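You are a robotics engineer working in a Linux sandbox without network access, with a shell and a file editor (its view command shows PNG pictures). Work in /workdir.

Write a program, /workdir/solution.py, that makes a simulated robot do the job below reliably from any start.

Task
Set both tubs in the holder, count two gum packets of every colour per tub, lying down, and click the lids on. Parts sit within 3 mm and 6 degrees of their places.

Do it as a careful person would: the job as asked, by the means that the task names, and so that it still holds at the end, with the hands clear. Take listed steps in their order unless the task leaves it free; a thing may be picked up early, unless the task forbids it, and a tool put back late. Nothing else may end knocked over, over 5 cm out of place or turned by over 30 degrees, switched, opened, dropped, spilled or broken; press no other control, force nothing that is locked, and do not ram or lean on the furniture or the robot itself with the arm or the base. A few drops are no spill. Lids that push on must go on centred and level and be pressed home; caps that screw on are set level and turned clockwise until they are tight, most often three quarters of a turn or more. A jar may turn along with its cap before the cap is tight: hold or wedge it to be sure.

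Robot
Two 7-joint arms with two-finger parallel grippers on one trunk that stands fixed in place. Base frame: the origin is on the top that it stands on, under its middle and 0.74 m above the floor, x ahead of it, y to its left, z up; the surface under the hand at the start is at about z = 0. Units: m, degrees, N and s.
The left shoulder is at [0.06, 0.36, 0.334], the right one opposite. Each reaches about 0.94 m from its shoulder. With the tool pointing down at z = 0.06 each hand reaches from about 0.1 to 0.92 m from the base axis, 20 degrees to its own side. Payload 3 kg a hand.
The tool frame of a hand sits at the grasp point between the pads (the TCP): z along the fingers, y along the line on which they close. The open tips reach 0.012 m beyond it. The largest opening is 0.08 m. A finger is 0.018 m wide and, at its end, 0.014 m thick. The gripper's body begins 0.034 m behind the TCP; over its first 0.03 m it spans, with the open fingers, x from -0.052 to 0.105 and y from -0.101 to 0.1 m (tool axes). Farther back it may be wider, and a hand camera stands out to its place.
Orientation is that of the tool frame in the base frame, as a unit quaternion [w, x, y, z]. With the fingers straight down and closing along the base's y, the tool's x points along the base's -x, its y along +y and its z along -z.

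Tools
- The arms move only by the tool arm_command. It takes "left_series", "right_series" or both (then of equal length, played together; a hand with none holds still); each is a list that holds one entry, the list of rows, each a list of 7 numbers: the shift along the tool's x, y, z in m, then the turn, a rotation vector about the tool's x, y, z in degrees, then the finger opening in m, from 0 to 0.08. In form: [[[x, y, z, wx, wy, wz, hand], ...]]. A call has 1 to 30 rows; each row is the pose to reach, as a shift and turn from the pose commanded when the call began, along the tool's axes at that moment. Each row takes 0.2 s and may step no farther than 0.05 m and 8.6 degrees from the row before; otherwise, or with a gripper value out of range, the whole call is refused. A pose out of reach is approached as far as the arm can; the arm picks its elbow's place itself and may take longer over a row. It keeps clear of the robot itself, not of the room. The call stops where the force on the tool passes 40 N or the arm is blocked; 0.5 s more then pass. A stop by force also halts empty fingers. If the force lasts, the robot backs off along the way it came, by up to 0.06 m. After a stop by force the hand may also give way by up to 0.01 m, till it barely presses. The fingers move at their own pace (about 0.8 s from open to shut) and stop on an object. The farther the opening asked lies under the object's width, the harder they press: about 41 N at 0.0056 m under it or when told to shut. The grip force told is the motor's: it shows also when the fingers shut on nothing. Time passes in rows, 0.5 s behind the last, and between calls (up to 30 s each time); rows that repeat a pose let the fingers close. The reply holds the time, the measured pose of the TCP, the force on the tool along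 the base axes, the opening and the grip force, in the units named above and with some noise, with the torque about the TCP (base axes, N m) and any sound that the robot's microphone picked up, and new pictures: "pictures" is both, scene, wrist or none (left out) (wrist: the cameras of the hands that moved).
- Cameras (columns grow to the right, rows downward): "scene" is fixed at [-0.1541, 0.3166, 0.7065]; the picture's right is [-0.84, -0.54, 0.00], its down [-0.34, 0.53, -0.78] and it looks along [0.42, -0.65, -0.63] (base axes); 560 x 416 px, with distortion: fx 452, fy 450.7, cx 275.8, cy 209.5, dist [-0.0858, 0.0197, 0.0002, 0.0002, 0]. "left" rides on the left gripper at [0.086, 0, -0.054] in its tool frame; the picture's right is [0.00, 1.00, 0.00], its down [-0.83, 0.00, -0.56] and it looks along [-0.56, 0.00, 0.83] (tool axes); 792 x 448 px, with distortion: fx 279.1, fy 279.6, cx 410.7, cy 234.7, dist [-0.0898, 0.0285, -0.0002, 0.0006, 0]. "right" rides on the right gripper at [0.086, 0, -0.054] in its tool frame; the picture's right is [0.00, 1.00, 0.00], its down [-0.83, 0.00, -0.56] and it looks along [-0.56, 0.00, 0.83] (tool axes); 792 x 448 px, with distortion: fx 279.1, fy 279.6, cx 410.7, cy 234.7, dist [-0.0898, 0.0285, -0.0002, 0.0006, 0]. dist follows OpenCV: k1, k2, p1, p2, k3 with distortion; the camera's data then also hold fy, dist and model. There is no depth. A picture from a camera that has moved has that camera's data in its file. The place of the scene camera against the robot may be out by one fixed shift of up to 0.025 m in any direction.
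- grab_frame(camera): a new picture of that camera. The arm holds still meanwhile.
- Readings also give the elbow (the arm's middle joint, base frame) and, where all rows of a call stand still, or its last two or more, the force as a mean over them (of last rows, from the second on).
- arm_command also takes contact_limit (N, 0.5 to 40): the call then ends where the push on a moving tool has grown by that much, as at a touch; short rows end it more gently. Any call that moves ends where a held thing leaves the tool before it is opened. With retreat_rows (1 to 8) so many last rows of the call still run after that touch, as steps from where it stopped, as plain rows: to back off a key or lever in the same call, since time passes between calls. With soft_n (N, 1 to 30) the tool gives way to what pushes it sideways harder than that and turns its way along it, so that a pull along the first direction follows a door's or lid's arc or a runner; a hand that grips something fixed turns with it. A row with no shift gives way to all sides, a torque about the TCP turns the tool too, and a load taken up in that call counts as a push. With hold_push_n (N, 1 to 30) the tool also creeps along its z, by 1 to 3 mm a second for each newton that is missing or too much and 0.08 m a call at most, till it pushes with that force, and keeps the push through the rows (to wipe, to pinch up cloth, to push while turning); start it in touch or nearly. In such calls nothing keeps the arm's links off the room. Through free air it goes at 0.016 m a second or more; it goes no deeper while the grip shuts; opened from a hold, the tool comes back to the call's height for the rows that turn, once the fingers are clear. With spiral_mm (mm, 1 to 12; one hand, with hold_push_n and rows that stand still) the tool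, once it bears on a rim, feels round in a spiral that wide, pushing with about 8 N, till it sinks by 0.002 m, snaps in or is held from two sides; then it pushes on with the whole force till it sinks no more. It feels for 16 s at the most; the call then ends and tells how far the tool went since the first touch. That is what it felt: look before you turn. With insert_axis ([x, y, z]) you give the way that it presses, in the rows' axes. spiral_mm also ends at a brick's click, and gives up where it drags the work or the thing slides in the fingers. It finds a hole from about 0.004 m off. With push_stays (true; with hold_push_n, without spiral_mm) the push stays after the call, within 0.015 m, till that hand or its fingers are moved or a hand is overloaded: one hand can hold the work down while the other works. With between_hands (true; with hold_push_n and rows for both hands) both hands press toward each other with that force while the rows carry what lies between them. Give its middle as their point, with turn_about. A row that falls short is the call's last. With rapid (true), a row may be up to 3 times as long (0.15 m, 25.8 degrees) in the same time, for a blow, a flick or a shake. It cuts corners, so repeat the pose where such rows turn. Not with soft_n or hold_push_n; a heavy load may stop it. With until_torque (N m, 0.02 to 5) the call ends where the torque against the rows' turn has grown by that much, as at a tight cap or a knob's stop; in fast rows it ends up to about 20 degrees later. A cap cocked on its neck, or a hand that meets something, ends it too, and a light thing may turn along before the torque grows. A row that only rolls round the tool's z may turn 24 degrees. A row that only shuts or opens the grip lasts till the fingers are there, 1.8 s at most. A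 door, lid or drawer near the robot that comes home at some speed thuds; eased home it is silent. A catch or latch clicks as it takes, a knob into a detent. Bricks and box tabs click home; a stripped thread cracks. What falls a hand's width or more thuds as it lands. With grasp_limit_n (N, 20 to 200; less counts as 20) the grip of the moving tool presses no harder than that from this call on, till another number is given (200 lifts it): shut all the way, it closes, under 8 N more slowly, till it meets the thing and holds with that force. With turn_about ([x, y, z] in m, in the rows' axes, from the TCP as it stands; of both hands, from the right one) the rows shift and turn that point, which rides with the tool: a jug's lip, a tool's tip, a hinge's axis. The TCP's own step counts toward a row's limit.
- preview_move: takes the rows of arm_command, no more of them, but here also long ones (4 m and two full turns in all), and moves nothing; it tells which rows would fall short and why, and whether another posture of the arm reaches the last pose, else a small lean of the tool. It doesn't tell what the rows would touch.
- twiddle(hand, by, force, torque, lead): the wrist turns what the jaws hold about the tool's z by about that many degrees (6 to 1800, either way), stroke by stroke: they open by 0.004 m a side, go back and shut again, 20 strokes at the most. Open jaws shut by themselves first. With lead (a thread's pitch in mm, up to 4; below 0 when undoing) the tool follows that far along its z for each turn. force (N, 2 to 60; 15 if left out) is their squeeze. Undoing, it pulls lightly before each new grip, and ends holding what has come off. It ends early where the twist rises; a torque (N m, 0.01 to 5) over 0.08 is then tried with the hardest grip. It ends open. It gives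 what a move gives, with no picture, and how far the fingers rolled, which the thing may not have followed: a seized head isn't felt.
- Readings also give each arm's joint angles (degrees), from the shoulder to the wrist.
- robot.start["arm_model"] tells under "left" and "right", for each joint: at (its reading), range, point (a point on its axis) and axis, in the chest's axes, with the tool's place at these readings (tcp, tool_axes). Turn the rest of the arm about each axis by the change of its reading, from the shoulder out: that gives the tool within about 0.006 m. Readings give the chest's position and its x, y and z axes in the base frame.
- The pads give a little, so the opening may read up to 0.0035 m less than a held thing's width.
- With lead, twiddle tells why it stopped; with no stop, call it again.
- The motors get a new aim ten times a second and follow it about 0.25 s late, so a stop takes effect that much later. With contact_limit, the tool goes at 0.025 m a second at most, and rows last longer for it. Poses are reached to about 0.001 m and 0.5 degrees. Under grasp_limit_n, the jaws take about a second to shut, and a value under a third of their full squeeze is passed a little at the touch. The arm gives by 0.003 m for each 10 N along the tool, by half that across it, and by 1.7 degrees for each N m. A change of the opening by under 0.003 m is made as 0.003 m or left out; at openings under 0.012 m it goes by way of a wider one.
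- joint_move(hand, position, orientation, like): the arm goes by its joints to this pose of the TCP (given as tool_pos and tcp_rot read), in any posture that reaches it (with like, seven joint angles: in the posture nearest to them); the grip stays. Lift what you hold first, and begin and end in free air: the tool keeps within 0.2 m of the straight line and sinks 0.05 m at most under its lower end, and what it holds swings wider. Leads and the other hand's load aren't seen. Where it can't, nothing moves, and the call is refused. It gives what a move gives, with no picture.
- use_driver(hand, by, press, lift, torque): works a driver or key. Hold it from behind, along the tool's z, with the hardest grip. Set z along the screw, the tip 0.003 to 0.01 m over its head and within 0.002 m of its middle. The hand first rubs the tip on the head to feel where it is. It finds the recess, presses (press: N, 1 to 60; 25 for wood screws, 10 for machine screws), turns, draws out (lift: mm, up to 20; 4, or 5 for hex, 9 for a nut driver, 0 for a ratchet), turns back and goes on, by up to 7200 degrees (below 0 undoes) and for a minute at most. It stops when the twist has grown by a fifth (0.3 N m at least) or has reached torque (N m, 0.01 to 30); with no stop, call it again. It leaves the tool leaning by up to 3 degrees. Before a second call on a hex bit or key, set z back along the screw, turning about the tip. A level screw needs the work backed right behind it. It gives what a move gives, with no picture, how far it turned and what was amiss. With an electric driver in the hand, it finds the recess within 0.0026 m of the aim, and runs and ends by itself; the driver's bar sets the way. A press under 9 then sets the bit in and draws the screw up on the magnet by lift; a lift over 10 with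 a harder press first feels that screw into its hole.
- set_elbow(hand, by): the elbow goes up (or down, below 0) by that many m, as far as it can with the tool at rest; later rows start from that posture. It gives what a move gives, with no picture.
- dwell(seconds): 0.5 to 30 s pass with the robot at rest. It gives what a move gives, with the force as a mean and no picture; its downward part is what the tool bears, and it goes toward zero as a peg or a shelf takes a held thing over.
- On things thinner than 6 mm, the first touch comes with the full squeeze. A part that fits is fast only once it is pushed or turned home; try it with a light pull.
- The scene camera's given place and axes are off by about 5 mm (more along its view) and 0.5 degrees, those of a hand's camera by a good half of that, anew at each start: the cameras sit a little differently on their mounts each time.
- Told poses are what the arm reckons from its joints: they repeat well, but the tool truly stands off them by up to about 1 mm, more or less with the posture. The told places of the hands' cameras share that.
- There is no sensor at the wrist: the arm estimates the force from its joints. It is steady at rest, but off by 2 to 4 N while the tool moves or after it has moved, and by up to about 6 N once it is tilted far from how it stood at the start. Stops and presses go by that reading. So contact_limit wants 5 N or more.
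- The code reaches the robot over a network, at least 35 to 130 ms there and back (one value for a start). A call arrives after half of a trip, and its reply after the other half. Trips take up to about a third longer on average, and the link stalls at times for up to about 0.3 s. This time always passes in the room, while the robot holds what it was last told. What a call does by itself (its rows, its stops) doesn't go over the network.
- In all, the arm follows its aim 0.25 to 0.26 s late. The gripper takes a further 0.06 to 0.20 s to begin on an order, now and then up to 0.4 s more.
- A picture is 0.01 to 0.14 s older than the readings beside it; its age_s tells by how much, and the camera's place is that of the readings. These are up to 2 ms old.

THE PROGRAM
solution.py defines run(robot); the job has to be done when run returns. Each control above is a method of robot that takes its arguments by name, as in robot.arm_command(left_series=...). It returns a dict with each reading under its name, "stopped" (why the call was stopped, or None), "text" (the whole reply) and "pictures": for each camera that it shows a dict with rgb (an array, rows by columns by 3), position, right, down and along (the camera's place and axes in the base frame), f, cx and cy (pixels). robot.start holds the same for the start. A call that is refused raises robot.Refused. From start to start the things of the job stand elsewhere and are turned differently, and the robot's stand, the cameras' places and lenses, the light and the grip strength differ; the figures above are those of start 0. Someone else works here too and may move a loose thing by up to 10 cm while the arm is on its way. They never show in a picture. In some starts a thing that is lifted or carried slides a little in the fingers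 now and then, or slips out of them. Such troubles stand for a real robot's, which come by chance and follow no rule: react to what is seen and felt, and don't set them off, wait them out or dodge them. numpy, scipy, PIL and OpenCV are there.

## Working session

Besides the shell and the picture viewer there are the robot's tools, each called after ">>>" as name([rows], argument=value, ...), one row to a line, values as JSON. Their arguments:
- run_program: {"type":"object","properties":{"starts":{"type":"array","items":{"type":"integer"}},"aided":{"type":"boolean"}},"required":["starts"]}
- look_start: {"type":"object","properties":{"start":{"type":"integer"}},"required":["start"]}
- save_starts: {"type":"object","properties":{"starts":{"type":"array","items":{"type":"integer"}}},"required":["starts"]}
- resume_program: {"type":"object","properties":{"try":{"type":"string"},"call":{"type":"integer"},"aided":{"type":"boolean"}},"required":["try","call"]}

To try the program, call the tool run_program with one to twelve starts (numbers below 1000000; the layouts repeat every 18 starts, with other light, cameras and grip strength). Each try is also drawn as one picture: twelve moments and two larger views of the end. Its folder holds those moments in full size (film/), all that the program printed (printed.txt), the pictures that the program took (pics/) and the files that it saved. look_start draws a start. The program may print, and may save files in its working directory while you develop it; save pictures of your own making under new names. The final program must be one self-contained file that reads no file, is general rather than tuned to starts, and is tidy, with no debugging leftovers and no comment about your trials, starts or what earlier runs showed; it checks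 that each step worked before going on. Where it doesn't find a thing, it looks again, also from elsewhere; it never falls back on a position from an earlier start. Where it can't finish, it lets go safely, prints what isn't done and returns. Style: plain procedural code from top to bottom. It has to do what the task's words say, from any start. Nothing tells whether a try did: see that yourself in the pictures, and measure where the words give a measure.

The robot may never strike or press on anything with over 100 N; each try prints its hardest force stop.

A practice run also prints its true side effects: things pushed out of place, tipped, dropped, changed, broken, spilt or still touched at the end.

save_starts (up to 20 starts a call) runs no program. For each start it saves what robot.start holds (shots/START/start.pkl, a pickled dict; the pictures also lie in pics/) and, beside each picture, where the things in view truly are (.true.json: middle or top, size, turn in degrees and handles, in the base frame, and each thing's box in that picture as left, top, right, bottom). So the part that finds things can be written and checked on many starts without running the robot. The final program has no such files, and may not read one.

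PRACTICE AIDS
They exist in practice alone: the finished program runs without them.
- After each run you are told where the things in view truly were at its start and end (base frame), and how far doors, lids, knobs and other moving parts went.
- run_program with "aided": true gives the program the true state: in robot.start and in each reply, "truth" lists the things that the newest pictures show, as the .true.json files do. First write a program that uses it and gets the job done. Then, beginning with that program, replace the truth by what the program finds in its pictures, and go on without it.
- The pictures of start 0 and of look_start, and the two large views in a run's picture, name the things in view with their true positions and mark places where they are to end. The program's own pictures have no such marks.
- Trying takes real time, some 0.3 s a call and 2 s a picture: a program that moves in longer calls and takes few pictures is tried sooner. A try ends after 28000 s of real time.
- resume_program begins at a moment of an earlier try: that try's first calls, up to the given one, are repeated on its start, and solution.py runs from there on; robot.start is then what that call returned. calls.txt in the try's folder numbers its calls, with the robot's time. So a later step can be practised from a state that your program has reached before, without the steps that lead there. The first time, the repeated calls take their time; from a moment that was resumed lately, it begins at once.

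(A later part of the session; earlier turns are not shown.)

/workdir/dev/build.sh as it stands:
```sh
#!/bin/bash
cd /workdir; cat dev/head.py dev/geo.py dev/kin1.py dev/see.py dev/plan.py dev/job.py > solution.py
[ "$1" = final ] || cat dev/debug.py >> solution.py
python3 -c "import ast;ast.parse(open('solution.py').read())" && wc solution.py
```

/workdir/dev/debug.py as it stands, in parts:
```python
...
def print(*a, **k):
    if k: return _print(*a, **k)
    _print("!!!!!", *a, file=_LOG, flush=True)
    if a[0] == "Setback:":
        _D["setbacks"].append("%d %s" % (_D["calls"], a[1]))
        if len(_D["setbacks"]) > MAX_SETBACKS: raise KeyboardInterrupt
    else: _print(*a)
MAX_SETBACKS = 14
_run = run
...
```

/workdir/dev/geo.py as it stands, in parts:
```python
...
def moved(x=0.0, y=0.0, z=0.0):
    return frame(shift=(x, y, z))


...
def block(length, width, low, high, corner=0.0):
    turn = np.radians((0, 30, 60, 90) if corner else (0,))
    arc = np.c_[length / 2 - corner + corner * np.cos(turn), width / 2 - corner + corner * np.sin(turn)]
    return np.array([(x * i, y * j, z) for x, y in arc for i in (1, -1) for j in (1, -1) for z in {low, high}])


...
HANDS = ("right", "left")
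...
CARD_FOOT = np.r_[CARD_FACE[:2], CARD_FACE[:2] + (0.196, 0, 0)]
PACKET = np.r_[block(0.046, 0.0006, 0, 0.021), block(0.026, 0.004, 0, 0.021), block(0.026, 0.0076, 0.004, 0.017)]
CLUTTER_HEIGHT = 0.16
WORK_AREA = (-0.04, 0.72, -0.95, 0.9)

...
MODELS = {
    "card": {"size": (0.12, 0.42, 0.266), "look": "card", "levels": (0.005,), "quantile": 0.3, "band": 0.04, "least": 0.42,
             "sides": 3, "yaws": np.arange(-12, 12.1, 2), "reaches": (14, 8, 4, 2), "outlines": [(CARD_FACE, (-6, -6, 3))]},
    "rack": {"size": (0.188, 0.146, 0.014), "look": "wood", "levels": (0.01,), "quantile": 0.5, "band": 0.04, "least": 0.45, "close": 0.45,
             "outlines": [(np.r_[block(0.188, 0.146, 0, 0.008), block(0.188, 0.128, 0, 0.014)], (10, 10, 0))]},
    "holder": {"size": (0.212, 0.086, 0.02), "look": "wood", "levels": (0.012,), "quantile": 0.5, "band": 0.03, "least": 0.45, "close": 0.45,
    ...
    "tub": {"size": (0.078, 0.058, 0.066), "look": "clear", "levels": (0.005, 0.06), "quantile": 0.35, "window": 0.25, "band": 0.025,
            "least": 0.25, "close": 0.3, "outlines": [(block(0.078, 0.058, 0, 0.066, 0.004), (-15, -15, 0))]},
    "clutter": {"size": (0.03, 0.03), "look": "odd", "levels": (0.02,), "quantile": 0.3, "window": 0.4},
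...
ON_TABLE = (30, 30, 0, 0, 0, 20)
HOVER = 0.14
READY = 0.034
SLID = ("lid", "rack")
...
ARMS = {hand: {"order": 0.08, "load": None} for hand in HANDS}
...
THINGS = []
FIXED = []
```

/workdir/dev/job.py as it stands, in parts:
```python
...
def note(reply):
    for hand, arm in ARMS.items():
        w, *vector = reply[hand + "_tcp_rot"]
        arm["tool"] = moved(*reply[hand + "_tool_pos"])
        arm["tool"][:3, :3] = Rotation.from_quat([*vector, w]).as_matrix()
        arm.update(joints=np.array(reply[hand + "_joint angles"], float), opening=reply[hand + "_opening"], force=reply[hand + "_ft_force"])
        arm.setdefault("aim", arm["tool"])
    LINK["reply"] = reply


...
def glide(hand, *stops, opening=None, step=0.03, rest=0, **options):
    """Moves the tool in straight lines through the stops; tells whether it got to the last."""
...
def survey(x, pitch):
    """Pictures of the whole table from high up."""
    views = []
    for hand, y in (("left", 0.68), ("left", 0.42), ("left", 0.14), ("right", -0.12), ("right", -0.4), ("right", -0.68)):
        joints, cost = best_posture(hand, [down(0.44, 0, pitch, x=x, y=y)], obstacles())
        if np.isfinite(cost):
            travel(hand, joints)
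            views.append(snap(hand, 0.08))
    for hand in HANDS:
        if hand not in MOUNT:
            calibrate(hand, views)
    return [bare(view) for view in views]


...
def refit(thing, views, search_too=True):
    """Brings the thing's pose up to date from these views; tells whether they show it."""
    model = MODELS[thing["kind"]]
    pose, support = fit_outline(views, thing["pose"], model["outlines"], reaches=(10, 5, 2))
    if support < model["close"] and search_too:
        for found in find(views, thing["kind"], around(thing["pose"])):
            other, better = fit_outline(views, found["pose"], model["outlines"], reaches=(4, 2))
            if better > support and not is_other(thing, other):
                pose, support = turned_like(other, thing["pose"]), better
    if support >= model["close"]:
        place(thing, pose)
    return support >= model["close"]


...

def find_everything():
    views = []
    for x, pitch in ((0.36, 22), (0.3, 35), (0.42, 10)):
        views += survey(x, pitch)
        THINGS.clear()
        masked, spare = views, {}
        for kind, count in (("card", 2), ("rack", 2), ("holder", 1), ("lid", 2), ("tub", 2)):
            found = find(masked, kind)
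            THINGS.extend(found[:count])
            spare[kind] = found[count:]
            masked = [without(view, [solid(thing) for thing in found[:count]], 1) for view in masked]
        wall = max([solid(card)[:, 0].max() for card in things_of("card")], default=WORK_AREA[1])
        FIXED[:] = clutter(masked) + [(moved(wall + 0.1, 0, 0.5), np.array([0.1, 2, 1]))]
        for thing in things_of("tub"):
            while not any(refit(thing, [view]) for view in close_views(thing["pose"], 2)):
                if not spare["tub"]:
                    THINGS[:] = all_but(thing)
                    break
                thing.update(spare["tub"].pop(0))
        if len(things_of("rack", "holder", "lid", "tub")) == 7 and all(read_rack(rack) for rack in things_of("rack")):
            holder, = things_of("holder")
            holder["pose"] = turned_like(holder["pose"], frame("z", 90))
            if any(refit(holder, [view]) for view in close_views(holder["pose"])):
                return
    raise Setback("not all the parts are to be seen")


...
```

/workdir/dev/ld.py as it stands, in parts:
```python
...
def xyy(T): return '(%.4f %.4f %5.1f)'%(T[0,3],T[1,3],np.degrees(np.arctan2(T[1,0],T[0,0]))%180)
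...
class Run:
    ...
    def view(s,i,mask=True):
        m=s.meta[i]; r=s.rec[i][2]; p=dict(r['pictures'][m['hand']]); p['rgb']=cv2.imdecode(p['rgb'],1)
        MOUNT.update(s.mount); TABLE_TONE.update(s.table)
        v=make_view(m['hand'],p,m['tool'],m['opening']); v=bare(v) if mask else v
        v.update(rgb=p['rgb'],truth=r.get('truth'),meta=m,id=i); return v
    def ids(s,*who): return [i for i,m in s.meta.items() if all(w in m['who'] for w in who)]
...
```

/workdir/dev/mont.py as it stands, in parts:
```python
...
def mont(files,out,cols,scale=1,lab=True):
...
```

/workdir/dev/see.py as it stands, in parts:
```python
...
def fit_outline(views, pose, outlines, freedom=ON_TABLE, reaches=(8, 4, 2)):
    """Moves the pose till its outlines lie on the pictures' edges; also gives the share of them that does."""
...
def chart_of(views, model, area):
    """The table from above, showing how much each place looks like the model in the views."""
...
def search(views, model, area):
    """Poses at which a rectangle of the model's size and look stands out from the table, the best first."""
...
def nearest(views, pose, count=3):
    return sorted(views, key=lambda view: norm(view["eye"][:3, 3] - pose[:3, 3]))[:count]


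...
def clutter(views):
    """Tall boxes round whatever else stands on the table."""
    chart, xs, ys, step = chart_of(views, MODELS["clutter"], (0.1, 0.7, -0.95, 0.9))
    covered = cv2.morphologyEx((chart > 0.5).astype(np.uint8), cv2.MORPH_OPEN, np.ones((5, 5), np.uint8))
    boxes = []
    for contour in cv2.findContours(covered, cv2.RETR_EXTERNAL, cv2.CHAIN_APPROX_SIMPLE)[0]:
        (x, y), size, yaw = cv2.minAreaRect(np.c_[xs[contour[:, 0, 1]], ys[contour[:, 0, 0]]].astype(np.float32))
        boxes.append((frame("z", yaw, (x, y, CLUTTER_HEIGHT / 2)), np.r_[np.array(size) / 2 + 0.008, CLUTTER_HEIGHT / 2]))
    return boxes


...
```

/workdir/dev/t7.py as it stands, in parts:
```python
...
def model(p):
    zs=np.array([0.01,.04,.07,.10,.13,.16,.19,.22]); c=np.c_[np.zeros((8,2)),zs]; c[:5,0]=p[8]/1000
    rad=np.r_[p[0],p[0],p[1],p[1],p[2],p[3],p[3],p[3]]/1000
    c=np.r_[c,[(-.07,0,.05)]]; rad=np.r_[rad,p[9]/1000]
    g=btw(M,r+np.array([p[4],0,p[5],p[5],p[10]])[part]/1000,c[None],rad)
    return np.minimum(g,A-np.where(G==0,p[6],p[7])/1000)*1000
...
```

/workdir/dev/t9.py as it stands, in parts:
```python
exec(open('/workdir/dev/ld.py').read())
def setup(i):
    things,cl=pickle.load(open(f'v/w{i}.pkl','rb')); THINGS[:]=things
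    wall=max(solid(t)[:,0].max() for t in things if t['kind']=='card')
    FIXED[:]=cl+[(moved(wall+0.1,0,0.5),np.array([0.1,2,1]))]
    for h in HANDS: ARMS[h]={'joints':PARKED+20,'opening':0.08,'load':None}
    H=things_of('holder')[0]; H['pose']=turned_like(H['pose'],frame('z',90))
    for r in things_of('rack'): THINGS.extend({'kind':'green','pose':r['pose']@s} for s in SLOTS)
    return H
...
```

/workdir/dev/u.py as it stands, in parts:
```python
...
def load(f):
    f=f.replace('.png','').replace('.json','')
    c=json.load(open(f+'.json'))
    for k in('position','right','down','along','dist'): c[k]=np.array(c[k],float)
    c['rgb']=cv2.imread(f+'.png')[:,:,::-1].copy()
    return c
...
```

View /workdir/v/a.png

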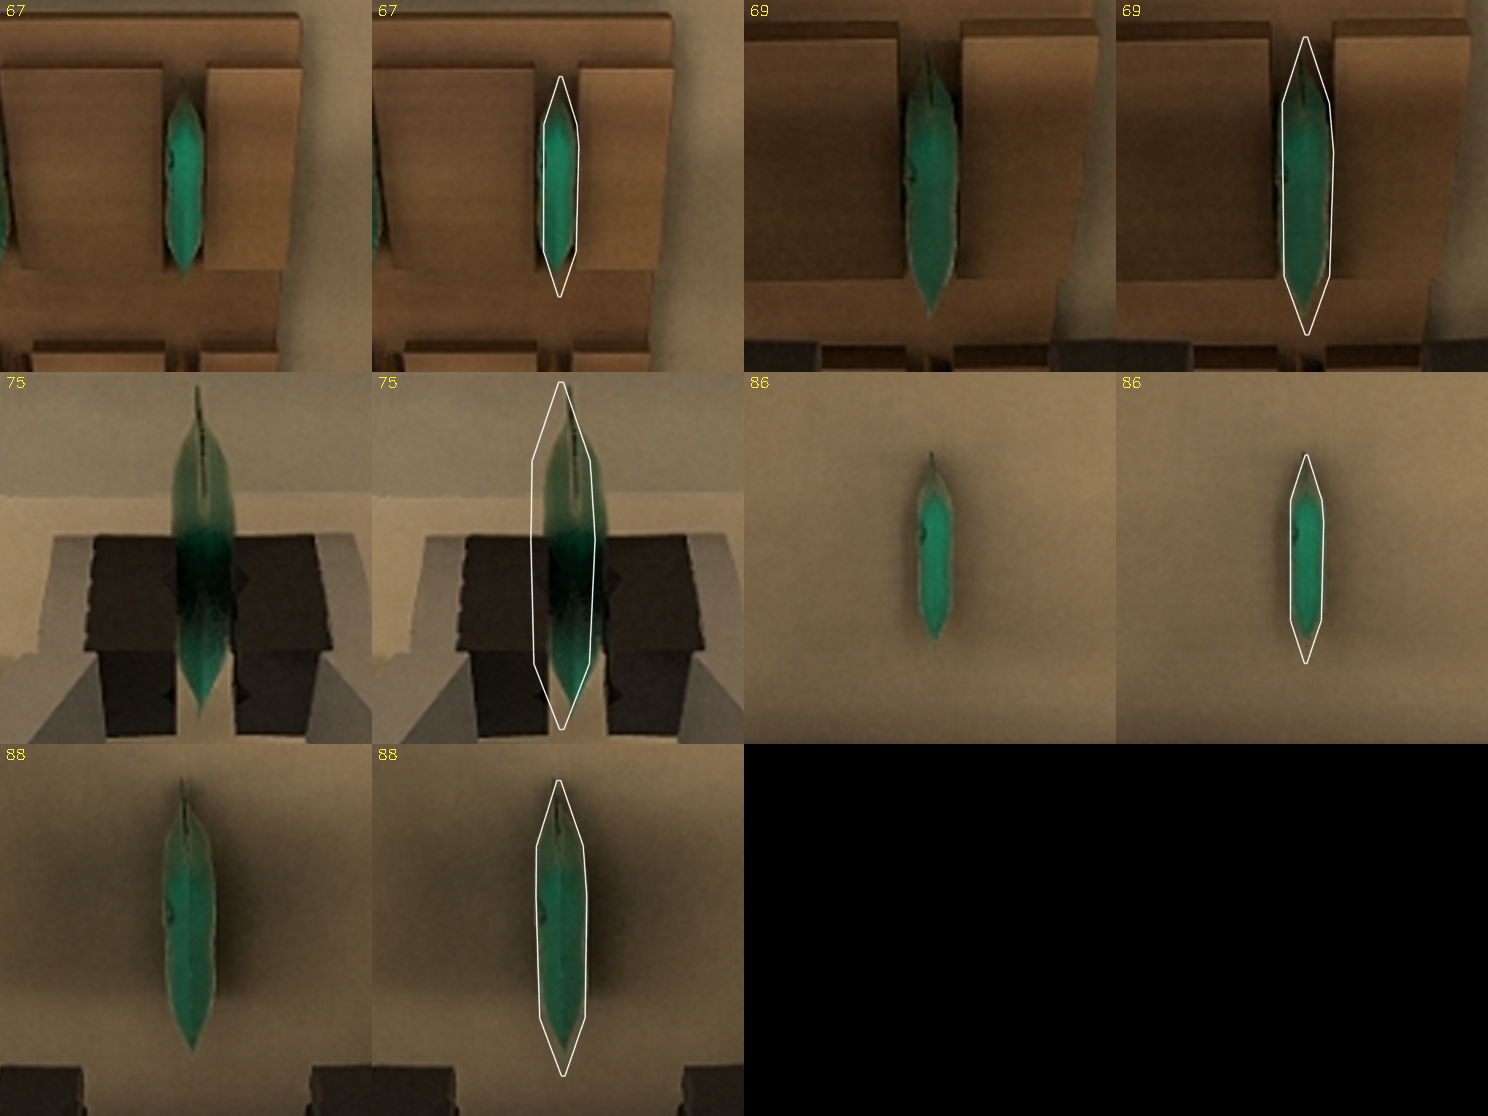

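```bash
cd /workdir; cat > dev/t8.py <<'E'
exec(open('/workdir/dev/ld.py').read())
ims=[]
for i in range(18):
    things,cl=pickle.load(open(f'v/w{i}.pkl','rb')); print(i,[(xyy(t['pose']),round(t['sure'],2)) for t in things if t['kind']=='card'],len(cl))
    S=survey(i); im=np.hstack([cv2.resize(S[k]['rgb'][:,:,::-1],None,fx=.36,fy=.36,interpolation=cv2.INTER_AREA) for k in (4,0)]); cv2.putText(im,str(i),(5,20),0,0.6,(0,255,255),2); ims.append(im)
mont(ims,'v/a.png',3)
E
python3 dev/t8.py
```

```text
0 [('(0.5997 -0.3212   0.1)', 0.72), ('(0.6075 0.5066 180.0)', 0.63)] 8Traceback (most recent call last):
  File "/workdir/dev/t8.py", line 5, in <module>
    S=survey(i); im=np.hstack([cv2.resize(S[k]['rgb'][:,:,::-1],None,fx=.36,fy=.36,interpolation=cv2.INTER_AREA) for k in (4,0)]); cv2.putText(im,str(i),(5,20),0,0.6,(0,255,255),2); ims.append(im)
TypeError: survey() missing 1 required positional argument: 'pitch'
```

View /workdir/v/a.png

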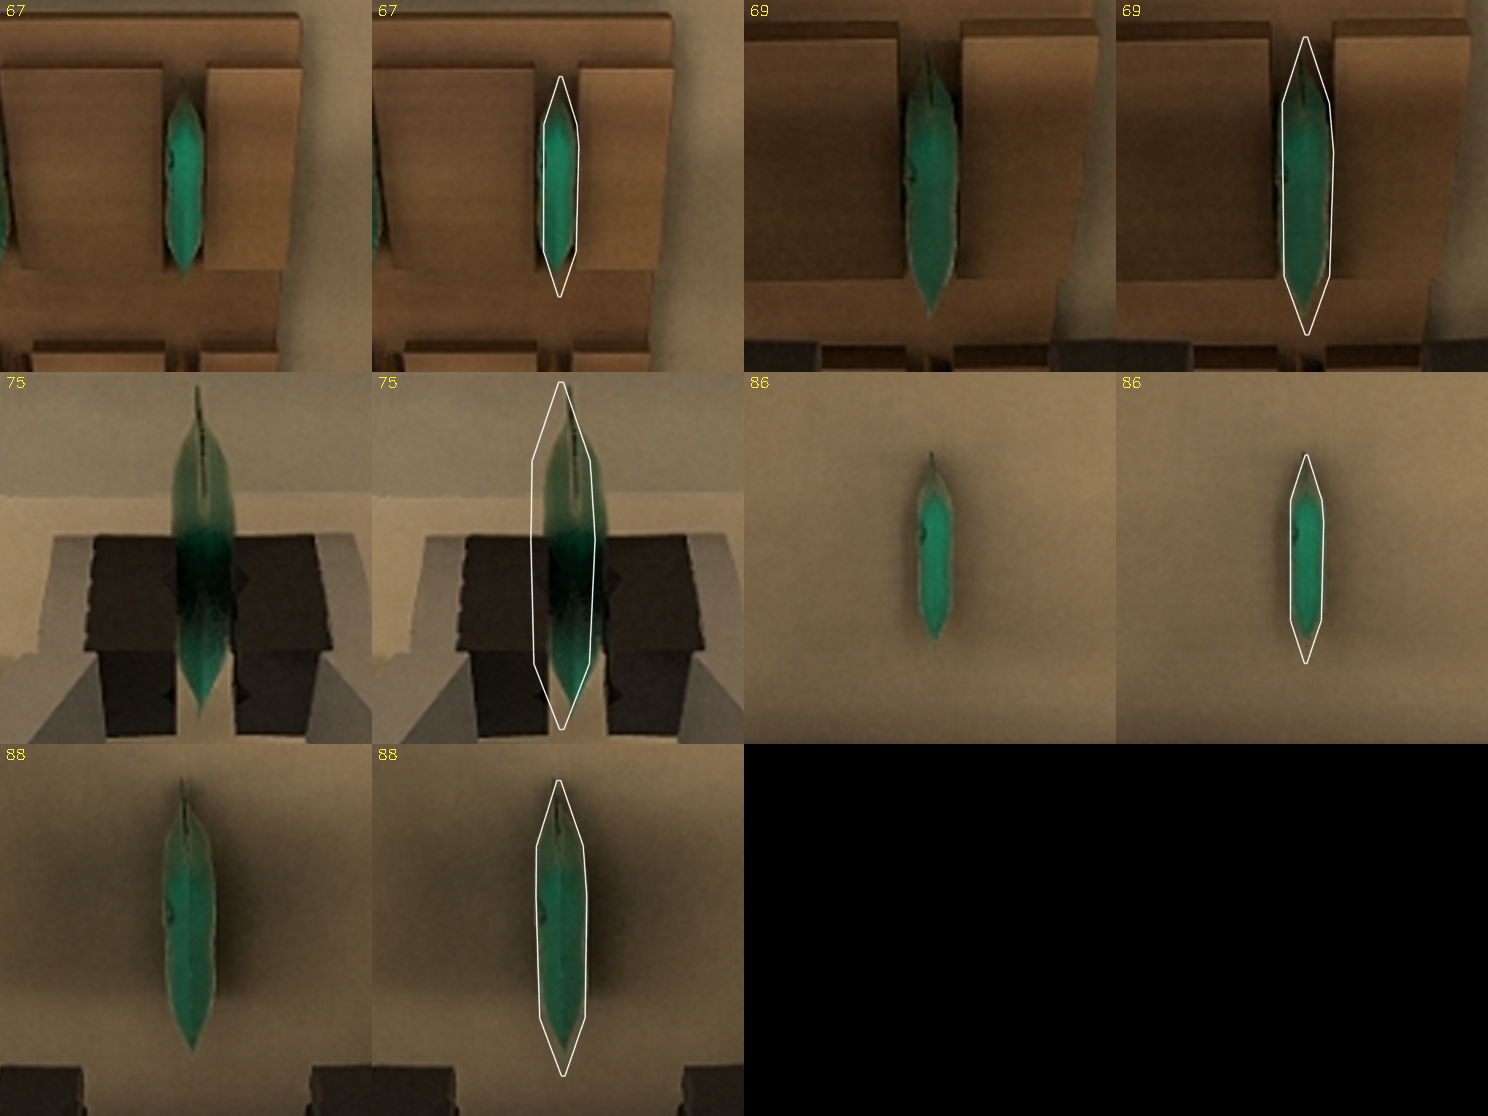

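```bash
cd /workdir; sed -i 's/S=survey(i)/import u; S=u.survey(i)/' dev/t8.py; python3 dev/t8.py && cp v/a.png v/b.png
```

```text
0 [('(0.5997 -0.3212   0.1)', 0.72), ('(0.6075 0.5066 180.0)', 0.63)] 8
1 [('(0.6083 0.8107   0.3)', 0.63), ('(0.6092 -0.0345 179.8)', 0.6)] 4
2 [('(0.5841 0.0013   0.2)', 0.81), ('(0.6079 0.8133   0.4)', 0.65)] 4
3 [('(0.6085 0.9084   0.2)', 0.91), ('(0.6009 0.0319   0.2)', 0.72)] 3
4 [('(0.5663 -0.0479   5.8)', 0.83), ('(0.6073 0.8091   0.1)', 0.63)] 4
5 [('(0.5180 0.0375 177.4)', 0.71), ('(0.5574 0.8078   0.1)', 0.6)] 4
6 [('(0.6053 -0.2515 179.1)', 0.66), ('(0.6053 0.5104   0.0)', 0.49)] 8
7 [('(0.6066 -0.4308 179.9)', 0.75), ('(0.6033 0.4077 180.0)', 0.58)] 7
8 [('(0.5826 -0.4522   0.6)', 0.72), ('(0.6075 0.4081   0.0)', 0.67)] 10
9 [('(0.6081 -0.1298 179.9)', 0.77), ('(0.6069 0.7115   0.3)', 0.65)] 7
10 [('(0.5944 -0.1822 178.9)', 0.79), ('(0.6092 0.7108   0.0)', 0.57)] 6
11 [('(0.6101 -0.0462   0.6)', 0.75), ('(0.6044 0.8122   0.3)', 0.61)] 4
12 [('(0.6053 -0.0807 179.9)', 0.72), ('(0.6065 0.7575 179.9)', 0.62)] 5
13 [('(0.5255 -0.2848 176.5)', 0.72), ('(0.6092 0.6095   0.4)', 0.62)] 8
14 [('(0.5489 -0.1212 178.5)', 0.74), ('(0.5571 0.7572   0.0)', 0.61)] 5
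15 [('(0.5458 -0.0245 176.9)', 0.74), ('(0.5578 0.7585   0.1)', 0.61)] 5
16 [('(0.5044 -0.0520   3.0)', 0.69), ('(0.5080 0.7575   0.2)', 0.65)] 5
17 [('(0.5651 -0.0388 176.8)', 0.61), ('(0.6067 0.8108   0.3)', 0.6)] 4
```

View /workdir/v/b.png

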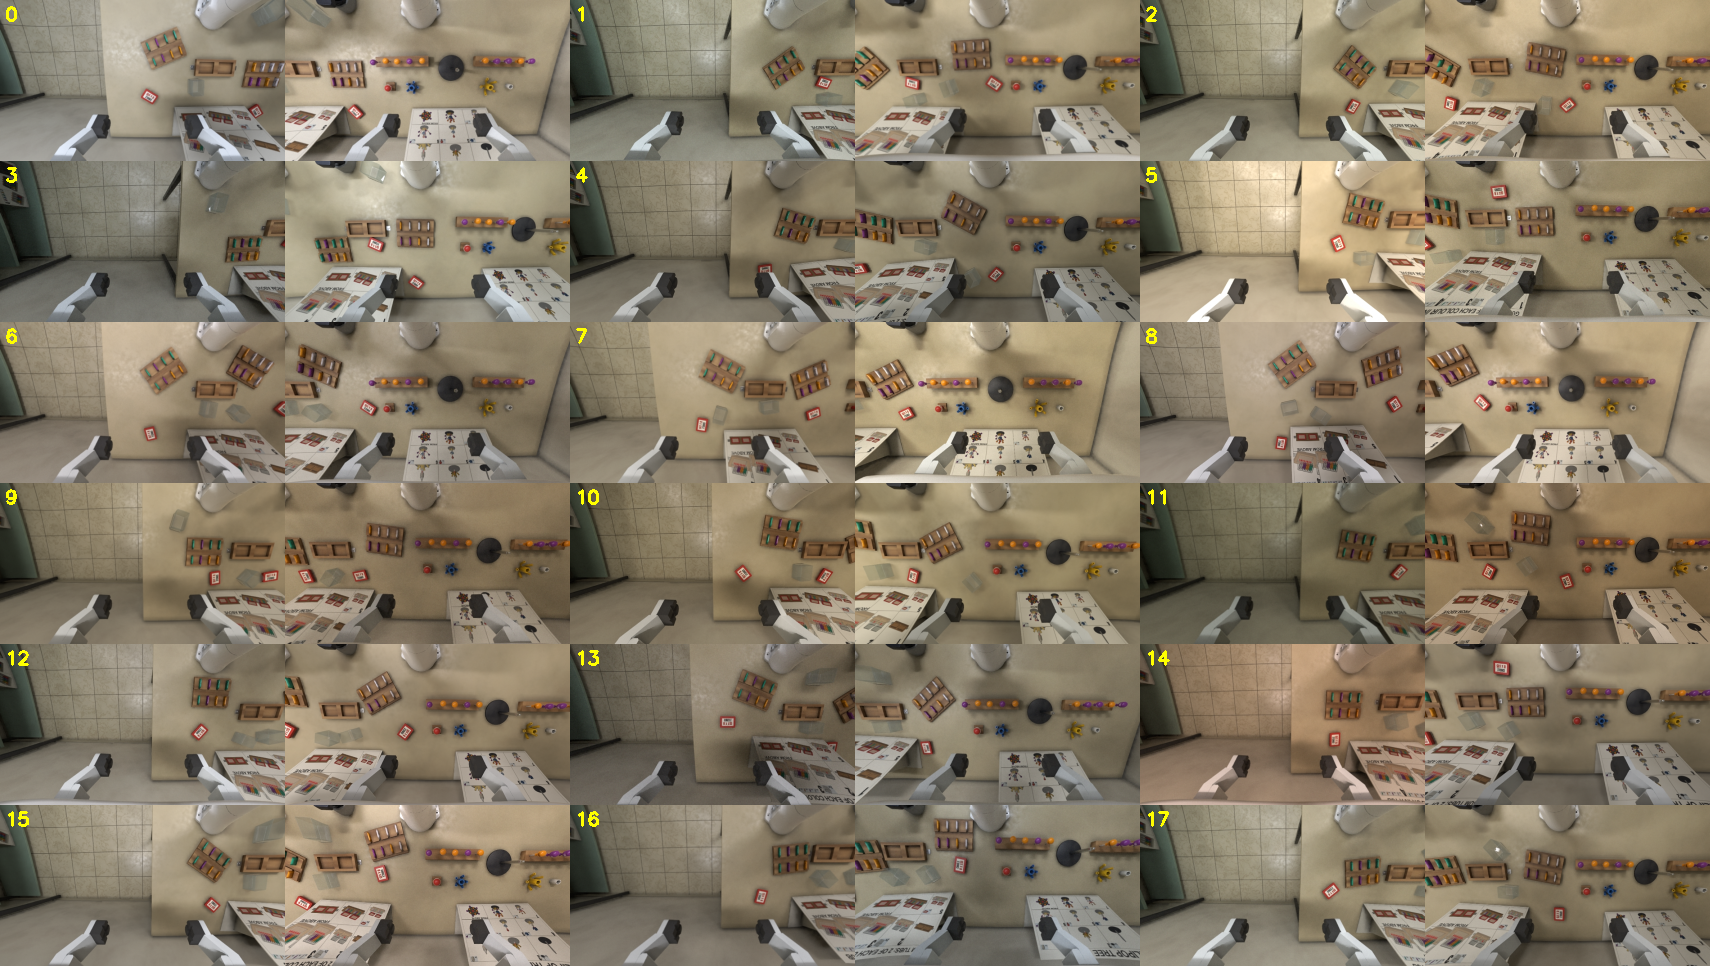

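```bash
cd /workdir; cat > dev/t8.py <<'E'
exec(open('/workdir/dev/ld.py').read())
for r in ('011_start5','011_start11'):
    R=Run(r); V=[R.view(i) for i in R.ids('survey')][:6]
    for area in (WORK_AREA,(-0.04,0.72,-0.95,1.2)):
        G=search(V,MODELS['card'],area); print(r,[(xyy(g),round(s,2),xyy(f[0]),round(f[1],2)) for g,s in G[:3] for f in [fit_outline(nearest(V,g),g,MODELS['card']['outlines'],reaches=(14,8,4,2))]])
    c=chart_of(V,MODELS['card'],area)[0]; cv2.imwrite(f'v/{r}.png',c[::-1,::-1]*255)
mont([cv2.imread(f'v/{r}.png') for r in ('011_start5','011_start11')],'v/a.png',1)
E
python3 dev/t8.py
```

```text
011_start5 [('(0.5150 0.0340 178.0)', 0.57, '(0.5182 0.0377 177.5)', 0.88), ('(0.2690 0.6460   0.0)', 0.37, '(0.2755 0.6596   0.2)', 0.15), ('(0.5570 0.8980   0.0)', 0.28, '(0.5574 0.8927 179.9)', 0.53)]
011_start5 [('(0.5150 0.0340 178.0)', 0.57, '(0.5182 0.0377 177.5)', 0.88), ('(0.2690 0.6460   0.0)', 0.37, '(0.2755 0.6596   0.2)', 0.15), ('(0.5540 0.8050   0.0)', 0.3, '(0.5571 0.8083   0.1)', 0.97)]
011_start11 [('(0.6050 -0.0470   2.0)', 0.43, '(0.6102 -0.0460   0.6)', 0.89), ('(0.3200 0.6460   0.0)', 0.35, '(0.3308 0.6559   0.4)', 0.17), ('(0.6020 0.8110   2.0)', 0.26, '(0.6054 0.8116   0.2)', 0.92)]
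011_start11 [('(0.6050 -0.0470   2.0)', 0.43, '(0.6102 -0.0460   0.6)', 0.89), ('(0.6020 0.8080   0.0)', 0.36, '(0.6054 0.8116   0.2)', 0.92), ('(0.3200 0.6460   0.0)', 0.35, '(0.3308 0.6559   0.4)', 0.17)][ WARN:0@1.414] global loadsave.cpp:1063 imwrite_ Unsupported depth image for selected encoder is fallbacked to CV_8U.
```

View /workdir/v/a.png

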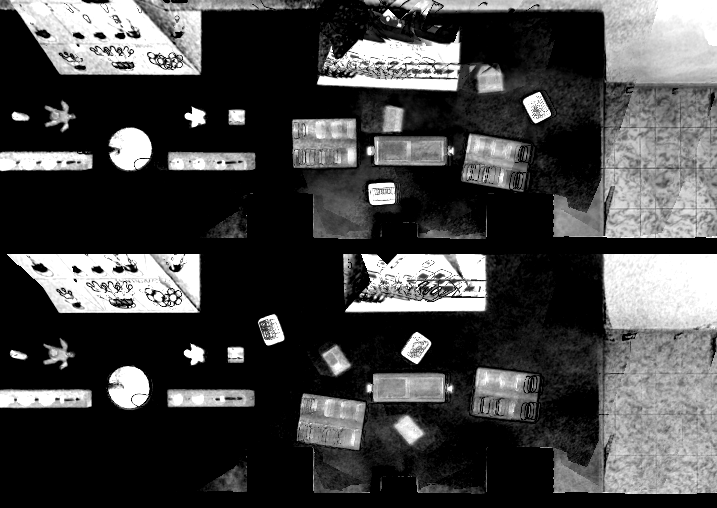

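```bash
cd /workdir; python3 - <<'E'
import re
def sub(f,a,b,n=1):
    s=open(f).read(); assert s.count(a)>=1,(f,a); open(f,'w').write(s.replace(a,b))
sub('dev/geo.py','PACKET = np.r_[block(0.046, 0.0006, 0, 0.021), block(0.026, 0.004, 0, 0.021), block(0.026, 0.0076, 0.004, 0.017)]',
 'PACKET = np.r_[block(0.04, 0.001, 0.001, 0.02), block(0.032, 0.005, 0.002, 0.019), block(0.025, 0.0076, 0.004, 0.017)]')
sub('dev/geo.py','WORK_AREA = (-0.04, 0.72, -0.95, 0.9)','WORK_AREA = (-0.04, 0.72, -0.95, 1.15)')
sub('dev/geo.py','"least": 0.25, "close": 0.3,','"least": 0.25, "close": 0.4,')
sub('dev/see.py','(0.1, 0.7, -0.95, 0.9)','(0.1,) + WORK_AREA[1:]')
sub('dev/job.py','''    pose, support = fit_outline(views, thing["pose"], model["outlines"], reaches=(10, 5, 2))
''','''    pose, support = fit_outline(views, thing["pose"], model["outlines"], IN_SLOT if thing.get("on") else ON_TABLE, (10, 5, 2))
''')
sub('dev/geo.py','HOVER = 0.14\n','IN_SLOT = (0, 1, 0, 0, 0, 1)\nHOVER = 0.14\n')
sub('dev/geo.py','FIXED = []\n','FIXED = []\n')
sub('dev/job.py','''[(moved(wall + 0.1, 0, 0.5), np.array([0.1, 2, 1]))]''','[wall_at(wall)]')
sub('dev/job.py','''def find_everything():
''','''def wall_at(x):
    return moved(x + 0.3, 0, 0.5), np.array([0.3, 2, 1])


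def find_everything():
''')
sub('dev/job.py','''    for hand in HANDS:
        glide(hand, moved(z=max(0.42 - ARMS[hand]["aim"][2, 3], 0)) @ ARMS[hand]["aim"])
''','''    for hand, arm in ARMS.items():
        x, _, z = arm["aim"][:3, 3]
        raised = moved(z=max(0.42 - z, 0)) @ arm["aim"]
        glide(hand, raised, moved(x=min(0.48 - x, 0)) @ raised)
    FIXED[:] = [wall_at(0.6), (moved(0.6, 0, 0.14), np.array([0.35, 2, 0.14]))]
''')
sub('dev/debug.py','MAX_SETBACKS = 14','MAX_SETBACKS = 6')
E
dev/build.sh
```

```text
 1349  8547 67207 solution.py
```

>>> run_program(starts=[2,5,11,19,22,26], aided=true)

```text
start 2: the program ran to its end; ended at 226 s after 119 calls; force stops 0; side effects: none; picture: runs/012_start2/film.png
truly, at the start (base frame, m): clear gum tub middle [0.524, 0.272, 0.033], turned 173.0 degrees; thick gum packet middle [0.33, -0.244, 0.019], turned -36.0 degrees; thick gum packet middle [0.303, -0.282, 0.019], turned -36.0 degrees; thick gum packet middle [0.239, 0.216, 0.019], turned -11.0 degrees; thick gum packet middle [0.334, 0.291, 0.019], turned -11.0 degrees; thick gum packet middle [0.325, 0.245, 0.019], turned -11.0 degrees; thick gum packet middle [0.316, 0.2, 0.019], turned -11.0 degrees; thick gum packet middle [0.266, 0.351, 0.019], turned -11.0 degrees; thick gum packet middle [0.257, 0.306, 0.019], turned -11.0 degrees; clear gum tub middle [0.428, -0.064, 0.033], turned 151.0 degrees; thick gum packet middle [0.25, -0.357, 0.019], turned -36.0 degrees; thick gum packet middle [0.314, -0.402, 0.019], turned -36.0 degrees; thick gum packet middle [0.394, -0.29, 0.019], turned -36.0 degrees; thick gum packet middle [0.367, -0.327, 0.019], turned -36.0 degrees; thick gum packet middle [0.277, -0.319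, 0.019], turned -36.0 degrees; thick gum packet middle [0.34, -0.365, 0.019], turned -36.0 degrees
truly, at the end (base frame, m): clear gum tub middle [0.321, 0.023, 0.041], turned -90.0 degrees; thick gum packet middle [0.32, 0.038, 0.023], turned 180.0 degrees; thick gum packet middle [0.304, -0.282, 0.019], turned -36.0 degrees; thick gum packet middle [0.239, 0.216, 0.019], turned -11.0 degrees; thick gum packet middle [0.334, 0.291, 0.019], turned -11.0 degrees; thick gum packet middle [0.325, 0.245, 0.019], turned -11.0 degrees; thick gum packet middle [0.316, 0.2, 0.019], turned -11.0 degrees; thick gum packet middle [0.266, 0.351, 0.019], turned -11.0 degrees; thick gum packet middle [0.257, 0.306, 0.019], turned -11.0 degrees; clear gum tub middle [0.321, -0.082, 0.041], turned -90.0 degrees; thick gum packet middle [0.25, -0.357, 0.019], turned -36.0 degrees; thick gum packet middle [0.313, -0.402, 0.019], turned -36.0 degrees; thick gum packet middle [0.32, 0.029, 0.023], turned 0.0 degrees; thick gum packet middle [0.367, -0.327, 0.019], turned -36.0 degrees; thick gum packet middle [0.277, -0.319, 0.019], turned -36.0 degrees; thick gum packet middle [0.34, -0.365, 0.019], turned -36.0 degrees
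le "solution.py", line 1152, in keep_trying
    print("Setback:", setback)
    ~~~~~^^^^^^^^^^^^^^^^^^^^^
  File "solution.py", line 1341, in print
    if len(_D["setbacks"]) > MAX_SETBACKS: raise KeyboardInterrupt
                                           ^^^^^^^^^^^^^^^^^^^^^^^
KeyboardInterrupt

calls 119 pics 31 real 229s cpu 16s setbacks 7 ['87 a green is not where it was', '91 the left arm refuses the way', '93 the left arm refuses the way', '94 the left arm refuses the way']

start 5: the program ran to its end; ended at 194 s after 99 calls; force stops 0; side effects: none; picture: runs/012_start5/film.png
truly, at the start (base frame, m): clear gum tub middle [0.362, 0.022, 0.033], turned -7.0 degrees; thick gum packet middle [0.208, -0.215, 0.019], turned -10.0 degrees; thick gum packet middle [0.2, -0.261, 0.019], turned -10.0 degrees; thick gum packet middle [0.254, 0.156, 0.019], turned 1.0 degrees; thick gum packet middle [0.331, 0.249, 0.019], turned 1.0 degrees; thick gum packet middle [0.331, 0.203, 0.019], turned 1.0 degrees; thick gum packet middle [0.332, 0.157, 0.019], turned 1.0 degrees; thick gum packet middle [0.252, 0.294, 0.019], turned 1.0 degrees; thick gum packet middle [0.253, 0.248, 0.019], turned 1.0 degrees; clear gum tub middle [0.473, -0.271, 0.033], turned -84.0 degrees; thick gum packet middle [0.184, -0.351, 0.019], turned -10.0 degrees; thick gum packet middle [0.261, -0.365, 0.019], turned -10.0 degrees; thick gum packet middle [0.285, -0.229, 0.019], turned -10.0 degrees; thick gum packet middle [0.277, -0.274, 0.019], turned -10.0 degrees; thick gum packet middle [0.192, -0.306, 0.019], turned -10.0 degrees; thick gum packet middle [0.269, -0.319, 0.019], turned -10.0 degrees
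truly, at the end (base frame, m): clear gum tub middle [0.269, -0.079, 0.047], turned 91.0 degrees; thick gum packet middle [0.208, -0.215, 0.019], turned -10.0 degrees; thick gum packet middle [0.2, -0.261, 0.019], turned -10.0 degrees; clear gum tub middle [0.271, 0.022, 0.041], turned -90.0 degrees; thick gum packet middle [0.184, -0.351, 0.019], turned -10.0 degrees; thick gum packet middle [0.261, -0.365, 0.019], turned -10.0 degrees; thick gum packet middle [0.285, -0.229, 0.019], turned -10.0 degrees; thick gum packet middle [0.277, -0.274, 0.019], turned -10.0 degrees; thick gum packet middle [0.192, -0.306, 0.019], turned -10.0 degrees; thick gum packet middle [0.269, -0.319, 0.019], turned -10.0 degrees; red tub lid middle [0.143, 0.054, 0.008], turned 94.0 degrees; red tub lid middle [0.399, -0.411, 0.008], turned -153.0 degrees; wooden gum rack middle [0.235, -0.29, 0.007], turned -100.0 degrees; gum tub leaflet middle [0.556, 0.036, 0.133], turned -92.0 degrees; wooden gum rack middle [0.292, 0.226, 0.007], turned -89.0 degrees
le "solution.py", line 1152, in keep_trying
    print("Setback:", setback)
    ~~~~~^^^^^^^^^^^^^^^^^^^^^
  File "solution.py", line 1341, in print
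    if len(_D["setbacks"]) > MAX_SETBACKS: raise KeyboardInterrupt
                                           ^^^^^^^^^^^^^^^^^^^^^^^
KeyboardInterrupt

calls 99 pics 27 real 209s cpu 15s setbacks 7 ['30 a tub is not where it was', '56 a tub is not where it was', '72 the tub does not go into its pocket', '96 the left arm refuses the way']

start 11: the program ran to its end; ended at 368 s after 218 calls; force stops 0; side effects: none; picture: runs/012_start11/film.png
truly, at the start (base frame, m): clear gum tub middle [0.403, 0.188, 0.033], turned 33.0 degrees; thick gum packet middle [0.268, -0.247, 0.019], turned -7.0 degrees; thick gum packet middle [0.263, -0.293, 0.019], turned -7.0 degrees; thick gum packet middle [0.17, 0.142, 0.019], turned -8.0 degrees; thick gum packet middle [0.261, 0.222, 0.019], turned -8.0 degrees; thick gum packet middle [0.254, 0.176, 0.019], turned -8.0 degrees; thick gum packet middle [0.248, 0.131, 0.019], turned -8.0 degrees; thick gum packet middle [0.191, 0.279, 0.019], turned -8.0 degrees; thick gum packet middle [0.184, 0.233, 0.019], turned -8.0 degrees; clear gum tub middle [0.194, -0.029, 0.033], turned 40.0 degrees; thick gum packet middle [0.252, -0.384, 0.019], turned -7.0 degrees; thick gum packet middle [0.329, -0.394, 0.019], turned -7.0 degrees; thick gum packet middle [0.346, -0.257, 0.019], turned -7.0 degrees; thick gum packet middle [0.34, -0.303, 0.019], turned -7.0 degrees; thick gum packet middle [0.257, -0.339, 0.019], turned -7.0 degrees; thick gum packet middle [0.335, -0.348, 0.019], turned -7.0 degrees
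truly, at the end (base frame, m): clear gum tub middle [0.32, -0.081, 0.041], turned 90.0 degrees; thick gum packet middle [0.32, -0.051, 0.023], turned 180.0 degrees; thick gum packet middle [0.321, -0.059, 0.023], turned 180.0 degrees; thick gum packet middle [0.171, 0.143, 0.019], turned -8.0 degrees; thick gum packet middle [0.32, -0.075, 0.023], turned 0.0 degrees; thick gum packet middle [0.319, -0.085, 0.023], turned 0.0 degrees; thick gum packet middle [0.319, -0.095, 0.023], turned 0.0 degrees; thick gum packet middle [0.191, 0.28, 0.019], turned -8.0 degrees; thick gum packet middle [0.184, 0.234, 0.019], turned -8.0 degrees; clear gum tub middle [0.32, 0.023, 0.041], turned -90.0 degrees; thick gum packet middle [0.252, -0.384, 0.019], turned -7.0 degrees; thick gum packet middle [0.329, -0.394, 0.019], turned -7.0 degrees; thick gum packet middle [0.32, -0.067, 0.023], turned 0.0 degrees; thick gum packet middle [0.34, -0.303, 0.019], turned -7.0 degrees; thick gum packet middle [0.257, -0.339, 0.019], turned -7.0 degrees; thick gum packet middle [0.335, -0.348, 0.019], turned -7.0 degrees
le "solution.py", line 1152, in keep_trying
    print("Setback:", setback)
    ~~~~~^^^^^^^^^^^^^^^^^^^^^
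  File "solution.py", line 1341, in print
    if len(_D["setbacks"]) > MAX_SETBACKS: raise KeyboardInterrupt
                                           ^^^^^^^^^^^^^^^^^^^^^^^
KeyboardInterrupt

calls 218 pics 51 real 367s cpu 18s setbacks 7 ['84 the left arm refuses the way', '86 the left arm refuses the way', '87 the left arm refuses the way', '88 the left arm refuses the way']

start 19: the program ran to its end; ended at 492 s after 260 calls; force stops 0; side effects: portion purple is still touched; picture: runs/012_start19/film.png
truly, at the start (base frame, m): clear gum tub middle [0.426, 0.146, 0.033], turned -165.0 degrees; thick gum packet middle [0.256, -0.291, 0.019], turned 36.0 degrees; thick gum packet middle [0.283, -0.328, 0.019], turned 36.0 degrees; thick gum packet middle [0.226, 0.19, 0.019], turned 2.0 degrees; thick gum packet middle [0.3, 0.285, 0.019], turned 2.0 degrees; thick gum packet middle [0.302, 0.239, 0.019], turned 2.0 degrees; thick gum packet middle [0.304, 0.193, 0.019], turned 2.0 degrees; thick gum packet middle [0.221, 0.328, 0.019], turned 2.0 degrees; thick gum packet middle [0.222, 0.282, 0.019], turned 2.0 degrees; clear gum tub middle [0.495, -0.058, 0.033], turned -81.0 degrees; thick gum packet middle [0.338, -0.402, 0.019], turned 36.0 degrees; thick gum packet middle [0.401, -0.356, 0.019], turned 36.0 degrees; thick gum packet middle [0.319, -0.245, 0.019], turned 36.0 degrees; thick gum packet middle [0.346, -0.282, 0.019], turned 36.0 degrees; thick gum packet middle [0.311, -0.365, 0.019], turned 36.0 degrees; thick gum packet middle [0.373, -0.319, 0.019], turned 36.0 degrees
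truly, at the end (base frame, m): clear gum tub middle [0.32, -0.082, 0.041], turned 89.0 degrees; thick gum packet middle [0.322, 0.047, 0.023], turned 0.0 degrees; thick gum packet middle [0.226, 0.191, 0.019], turned 2.0 degrees; thick gum packet middle [0.321, 0.03, 0.023], turned 180.0 degrees; thick gum packet middle [0.321, 0.02, 0.043], turned 180.0 degrees; thick gum packet middle [0.32, 0.011, 0.023], turned 180.0 degrees; thick gum packet middle [0.221, 0.329, 0.019], turned 2.0 degrees; thick gum packet middle [0.32, 0.003, 0.023], turned 0.0 degrees; clear gum tub middle [0.321, 0.023, 0.041], turned -90.0 degrees; thick gum packet middle [0.322, 0.055, 0.023], turned 180.0 degrees; thick gum packet middle [0.319, -0.245, 0.019], turned 36.0 degrees; thick gum packet middle [0.319, 0.039, 0.023], turned 180.0 degrees; thick gum packet middle [0.321, -0.005, 0.023], turned 180.0 degrees; thick gum packet middle [0.299, 0.331, 0.019], turned 2.0 degrees; red tub lid middle [0.411, 0.377, 0.008], turned -125.0 degrees; red tub lid middle [0.406, -0.079, 0.008], turned 74.0 degrees
le "solution.py", line 1152, in keep_trying
    print("Setback:", setback)
    ~~~~~^^^^^^^^^^^^^^^^^^^^^
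  File "solution.py", line 1341, in print
    if len(_D["setbacks"]) > MAX_SETBACKS: raise KeyboardInterrupt
                                           ^^^^^^^^^^^^^^^^^^^^^^^
KeyboardInterrupt

calls 260 pics 61 real 513s cpu 20s setbacks 7 ['99 the left arm refuses the way', '100 the left arm refuses the way', '101 the left arm refuses the way', '102 the left arm refuses the way']

start 22: the program ran to its end; ended at 433 s after 244 calls; force stops 0; side effects: portion orange is still touched; picture: runs/012_start22/film.png
truly, at the start (base frame, m): clear gum tub middle [0.588, 0.257, 0.033], turned 28.0 degrees; thick gum packet middle [0.294, -0.197, 0.019], turned -13.0 degrees; thick gum packet middle [0.283, -0.242, 0.019], turned -13.0 degrees; thick gum packet middle [0.184, 0.182, 0.019], turned -29.0 degrees; thick gum packet middle [0.297, 0.225, 0.019], turned -29.0 degrees; thick gum packet middle [0.274, 0.185, 0.019], turned -29.0 degrees; thick gum packet middle [0.252, 0.145, 0.019], turned -29.0 degrees; thick gum packet middle [0.25, 0.303, 0.019], turned -29.0 degrees; thick gum packet middle [0.228, 0.263, 0.019], turned -29.0 degrees; clear gum tub middle [0.416, 0.022, 0.033], turned -107.0 degrees; thick gum packet middle [0.262, -0.332, 0.019], turned -13.0 degrees; thick gum packet middle [0.338, -0.349, 0.019], turned -13.0 degrees; thick gum packet middle [0.37, -0.215, 0.019], turned -13.0 degrees; thick gum packet middle [0.359, -0.26, 0.019], turned -13.0 degrees; thick gum packet middle [0.273, -0.287, 0.019], turned -13.0 degrees; thick gum packet middle [0.349, -0.304, 0.019], turned -13.0 degrees
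truly, at the end (base frame, m): clear gum tub middle [0.32, 0.023, 0.041], turned -90.0 degrees; thick gum packet middle [0.294, -0.197, 0.019], turned -13.0 degrees; thick gum packet middle [0.321, 0.053, 0.023], turned 0.0 degrees; thick gum packet middle [0.185, 0.183, 0.019], turned -29.0 degrees; thick gum packet middle [0.316, 0.028, 0.084], turned 0.0 degrees; thick gum packet middle [0.321, 0.019, 0.023], turned 0.0 degrees; thick gum packet middle [0.253, 0.146, 0.019], turned -29.0 degrees; thick gum packet middle [0.251, 0.304, 0.019], turned -29.0 degrees; thick gum packet middle [0.229, 0.264, 0.019], turned -29.0 degrees; clear gum tub middle [0.32, -0.082, 0.041], turned -90.0 degrees; thick gum packet middle [0.262, -0.332, 0.019], turned -13.0 degrees; thick gum packet middle [0.32, 0.045, 0.023], turned 0.0 degrees; thick gum packet middle [0.319, 0.037, 0.023], turned 0.0 degrees; thick gum packet middle [0.359, -0.26, 0.019], turned -13.0 degrees; thick gum packet middle [0.273, -0.287, 0.019], turned -13.0 degrees; thick gum packet middle [0.349, -0.305, 0.019], turned -13.0 degrees
le "solution.py", line 1152, in keep_trying
    print("Setback:", setback)
    ~~~~~^^^^^^^^^^^^^^^^^^^^^
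  File "solution.py", line 1341, in print
    if len(_D["setbacks"]) > MAX_SETBACKS: raise KeyboardInterrupt
                                           ^^^^^^^^^^^^^^^^^^^^^^^
KeyboardInterrupt

calls 244 pics 59 real 436s cpu 19s setbacks 7 ['50 a tub has been moved', '104 the left arm refuses the way', '106 the left arm refuses the way', '107 the left arm refuses the way']

start 26: the program ran to its end; ended at 292 s after 170 calls; force stops 0; side effects: portion teal is still touched; picture: runs/012_start26/film.png
truly, at the start (base frame, m): clear gum tub middle [0.45, -0.51, 0.033], turned -120.0 degrees; thick gum packet middle [0.132, -0.622, 0.019], turned 36.0 degrees; thick gum packet middle [0.159, -0.659, 0.019], turned 36.0 degrees; thick gum packet middle [0.194, -0.269, 0.019], turned 21.0 degrees; thick gum packet middle [0.233, -0.155, 0.019], turned 21.0 degrees; thick gum packet middle [0.25, -0.198, 0.019], turned 21.0 degrees; thick gum packet middle [0.266, -0.241, 0.019], turned 21.0 degrees; thick gum packet middle [0.144, -0.14, 0.019], turned 21.0 degrees; thick gum packet middle [0.16, -0.183, 0.019], turned 21.0 degrees; clear gum tub middle [0.41, -0.668, 0.033], turned -77.0 degrees; thick gum packet middle [0.213, -0.733, 0.019], turned 36.0 degrees; thick gum packet middle [0.276, -0.687, 0.019], turned 36.0 degrees; thick gum packet middle [0.195, -0.576, 0.019], turned 36.0 degrees; thick gum packet middle [0.222, -0.613, 0.019], turned 36.0 degrees; thick gum packet middle [0.186, -0.696, 0.019], turned 36.0 degrees; thick gum packet middle [0.249, -0.65, 0.019], turned 36.0 degrees
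truly, at the end (base frame, m): clear gum tub middle [0.32, -0.377, 0.041], turned 89.0 degrees; thick gum packet middle [0.132, -0.622, 0.019], turned 36.0 degrees; thick gum packet middle [0.159, -0.659, 0.019], turned 36.0 degrees; thick gum packet middle [0.194, -0.269, 0.019], turned 21.0 degrees; thick gum packet middle [0.233, -0.155, 0.019], turned 21.0 degrees; thick gum packet middle [0.25, -0.198, 0.019], turned 21.0 degrees; thick gum packet middle [0.266, -0.241, 0.019], turned 21.0 degrees; thick gum packet middle [0.144, -0.14, 0.019], turned 21.0 degrees; thick gum packet middle [0.16, -0.183, 0.019], turned 21.0 degrees; clear gum tub middle [0.321, -0.481, 0.041], turned -90.0 degrees; thick gum packet middle [0.213, -0.734, 0.019], turned 36.0 degrees; thick gum packet middle [0.449, -0.451, 0.124], turned -1.0 degrees; thick gum packet middle [0.195, -0.576, 0.019], turned 36.0 degrees; thick gum packet middle [0.222, -0.613, 0.019], turned 36.0 degrees; thick gum packet middle [0.186, -0.696, 0.019], turned 36.0 degrees; thick gum packet middle [0.249, -0.65, 0.019], turned 36.0 degrees
le "solution.py", line 1152, in keep_trying
    print("Setback:", setback)
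    ~~~~~^^^^^^^^^^^^^^^^^^^^^
  File "solution.py", line 1341, in print
    if len(_D["setbacks"]) > MAX_SETBACKS: raise KeyboardInterrupt
                                           ^^^^^^^^^^^^^^^^^^^^^^^
KeyboardInterrupt

calls 170 pics 39 real 295s cpu 22s setbacks 7 ['75 the right arm refuses the way', '91 the right arm refuses the way', '106 the right arm refuses the way', '122 the right arm refuses the way']
```

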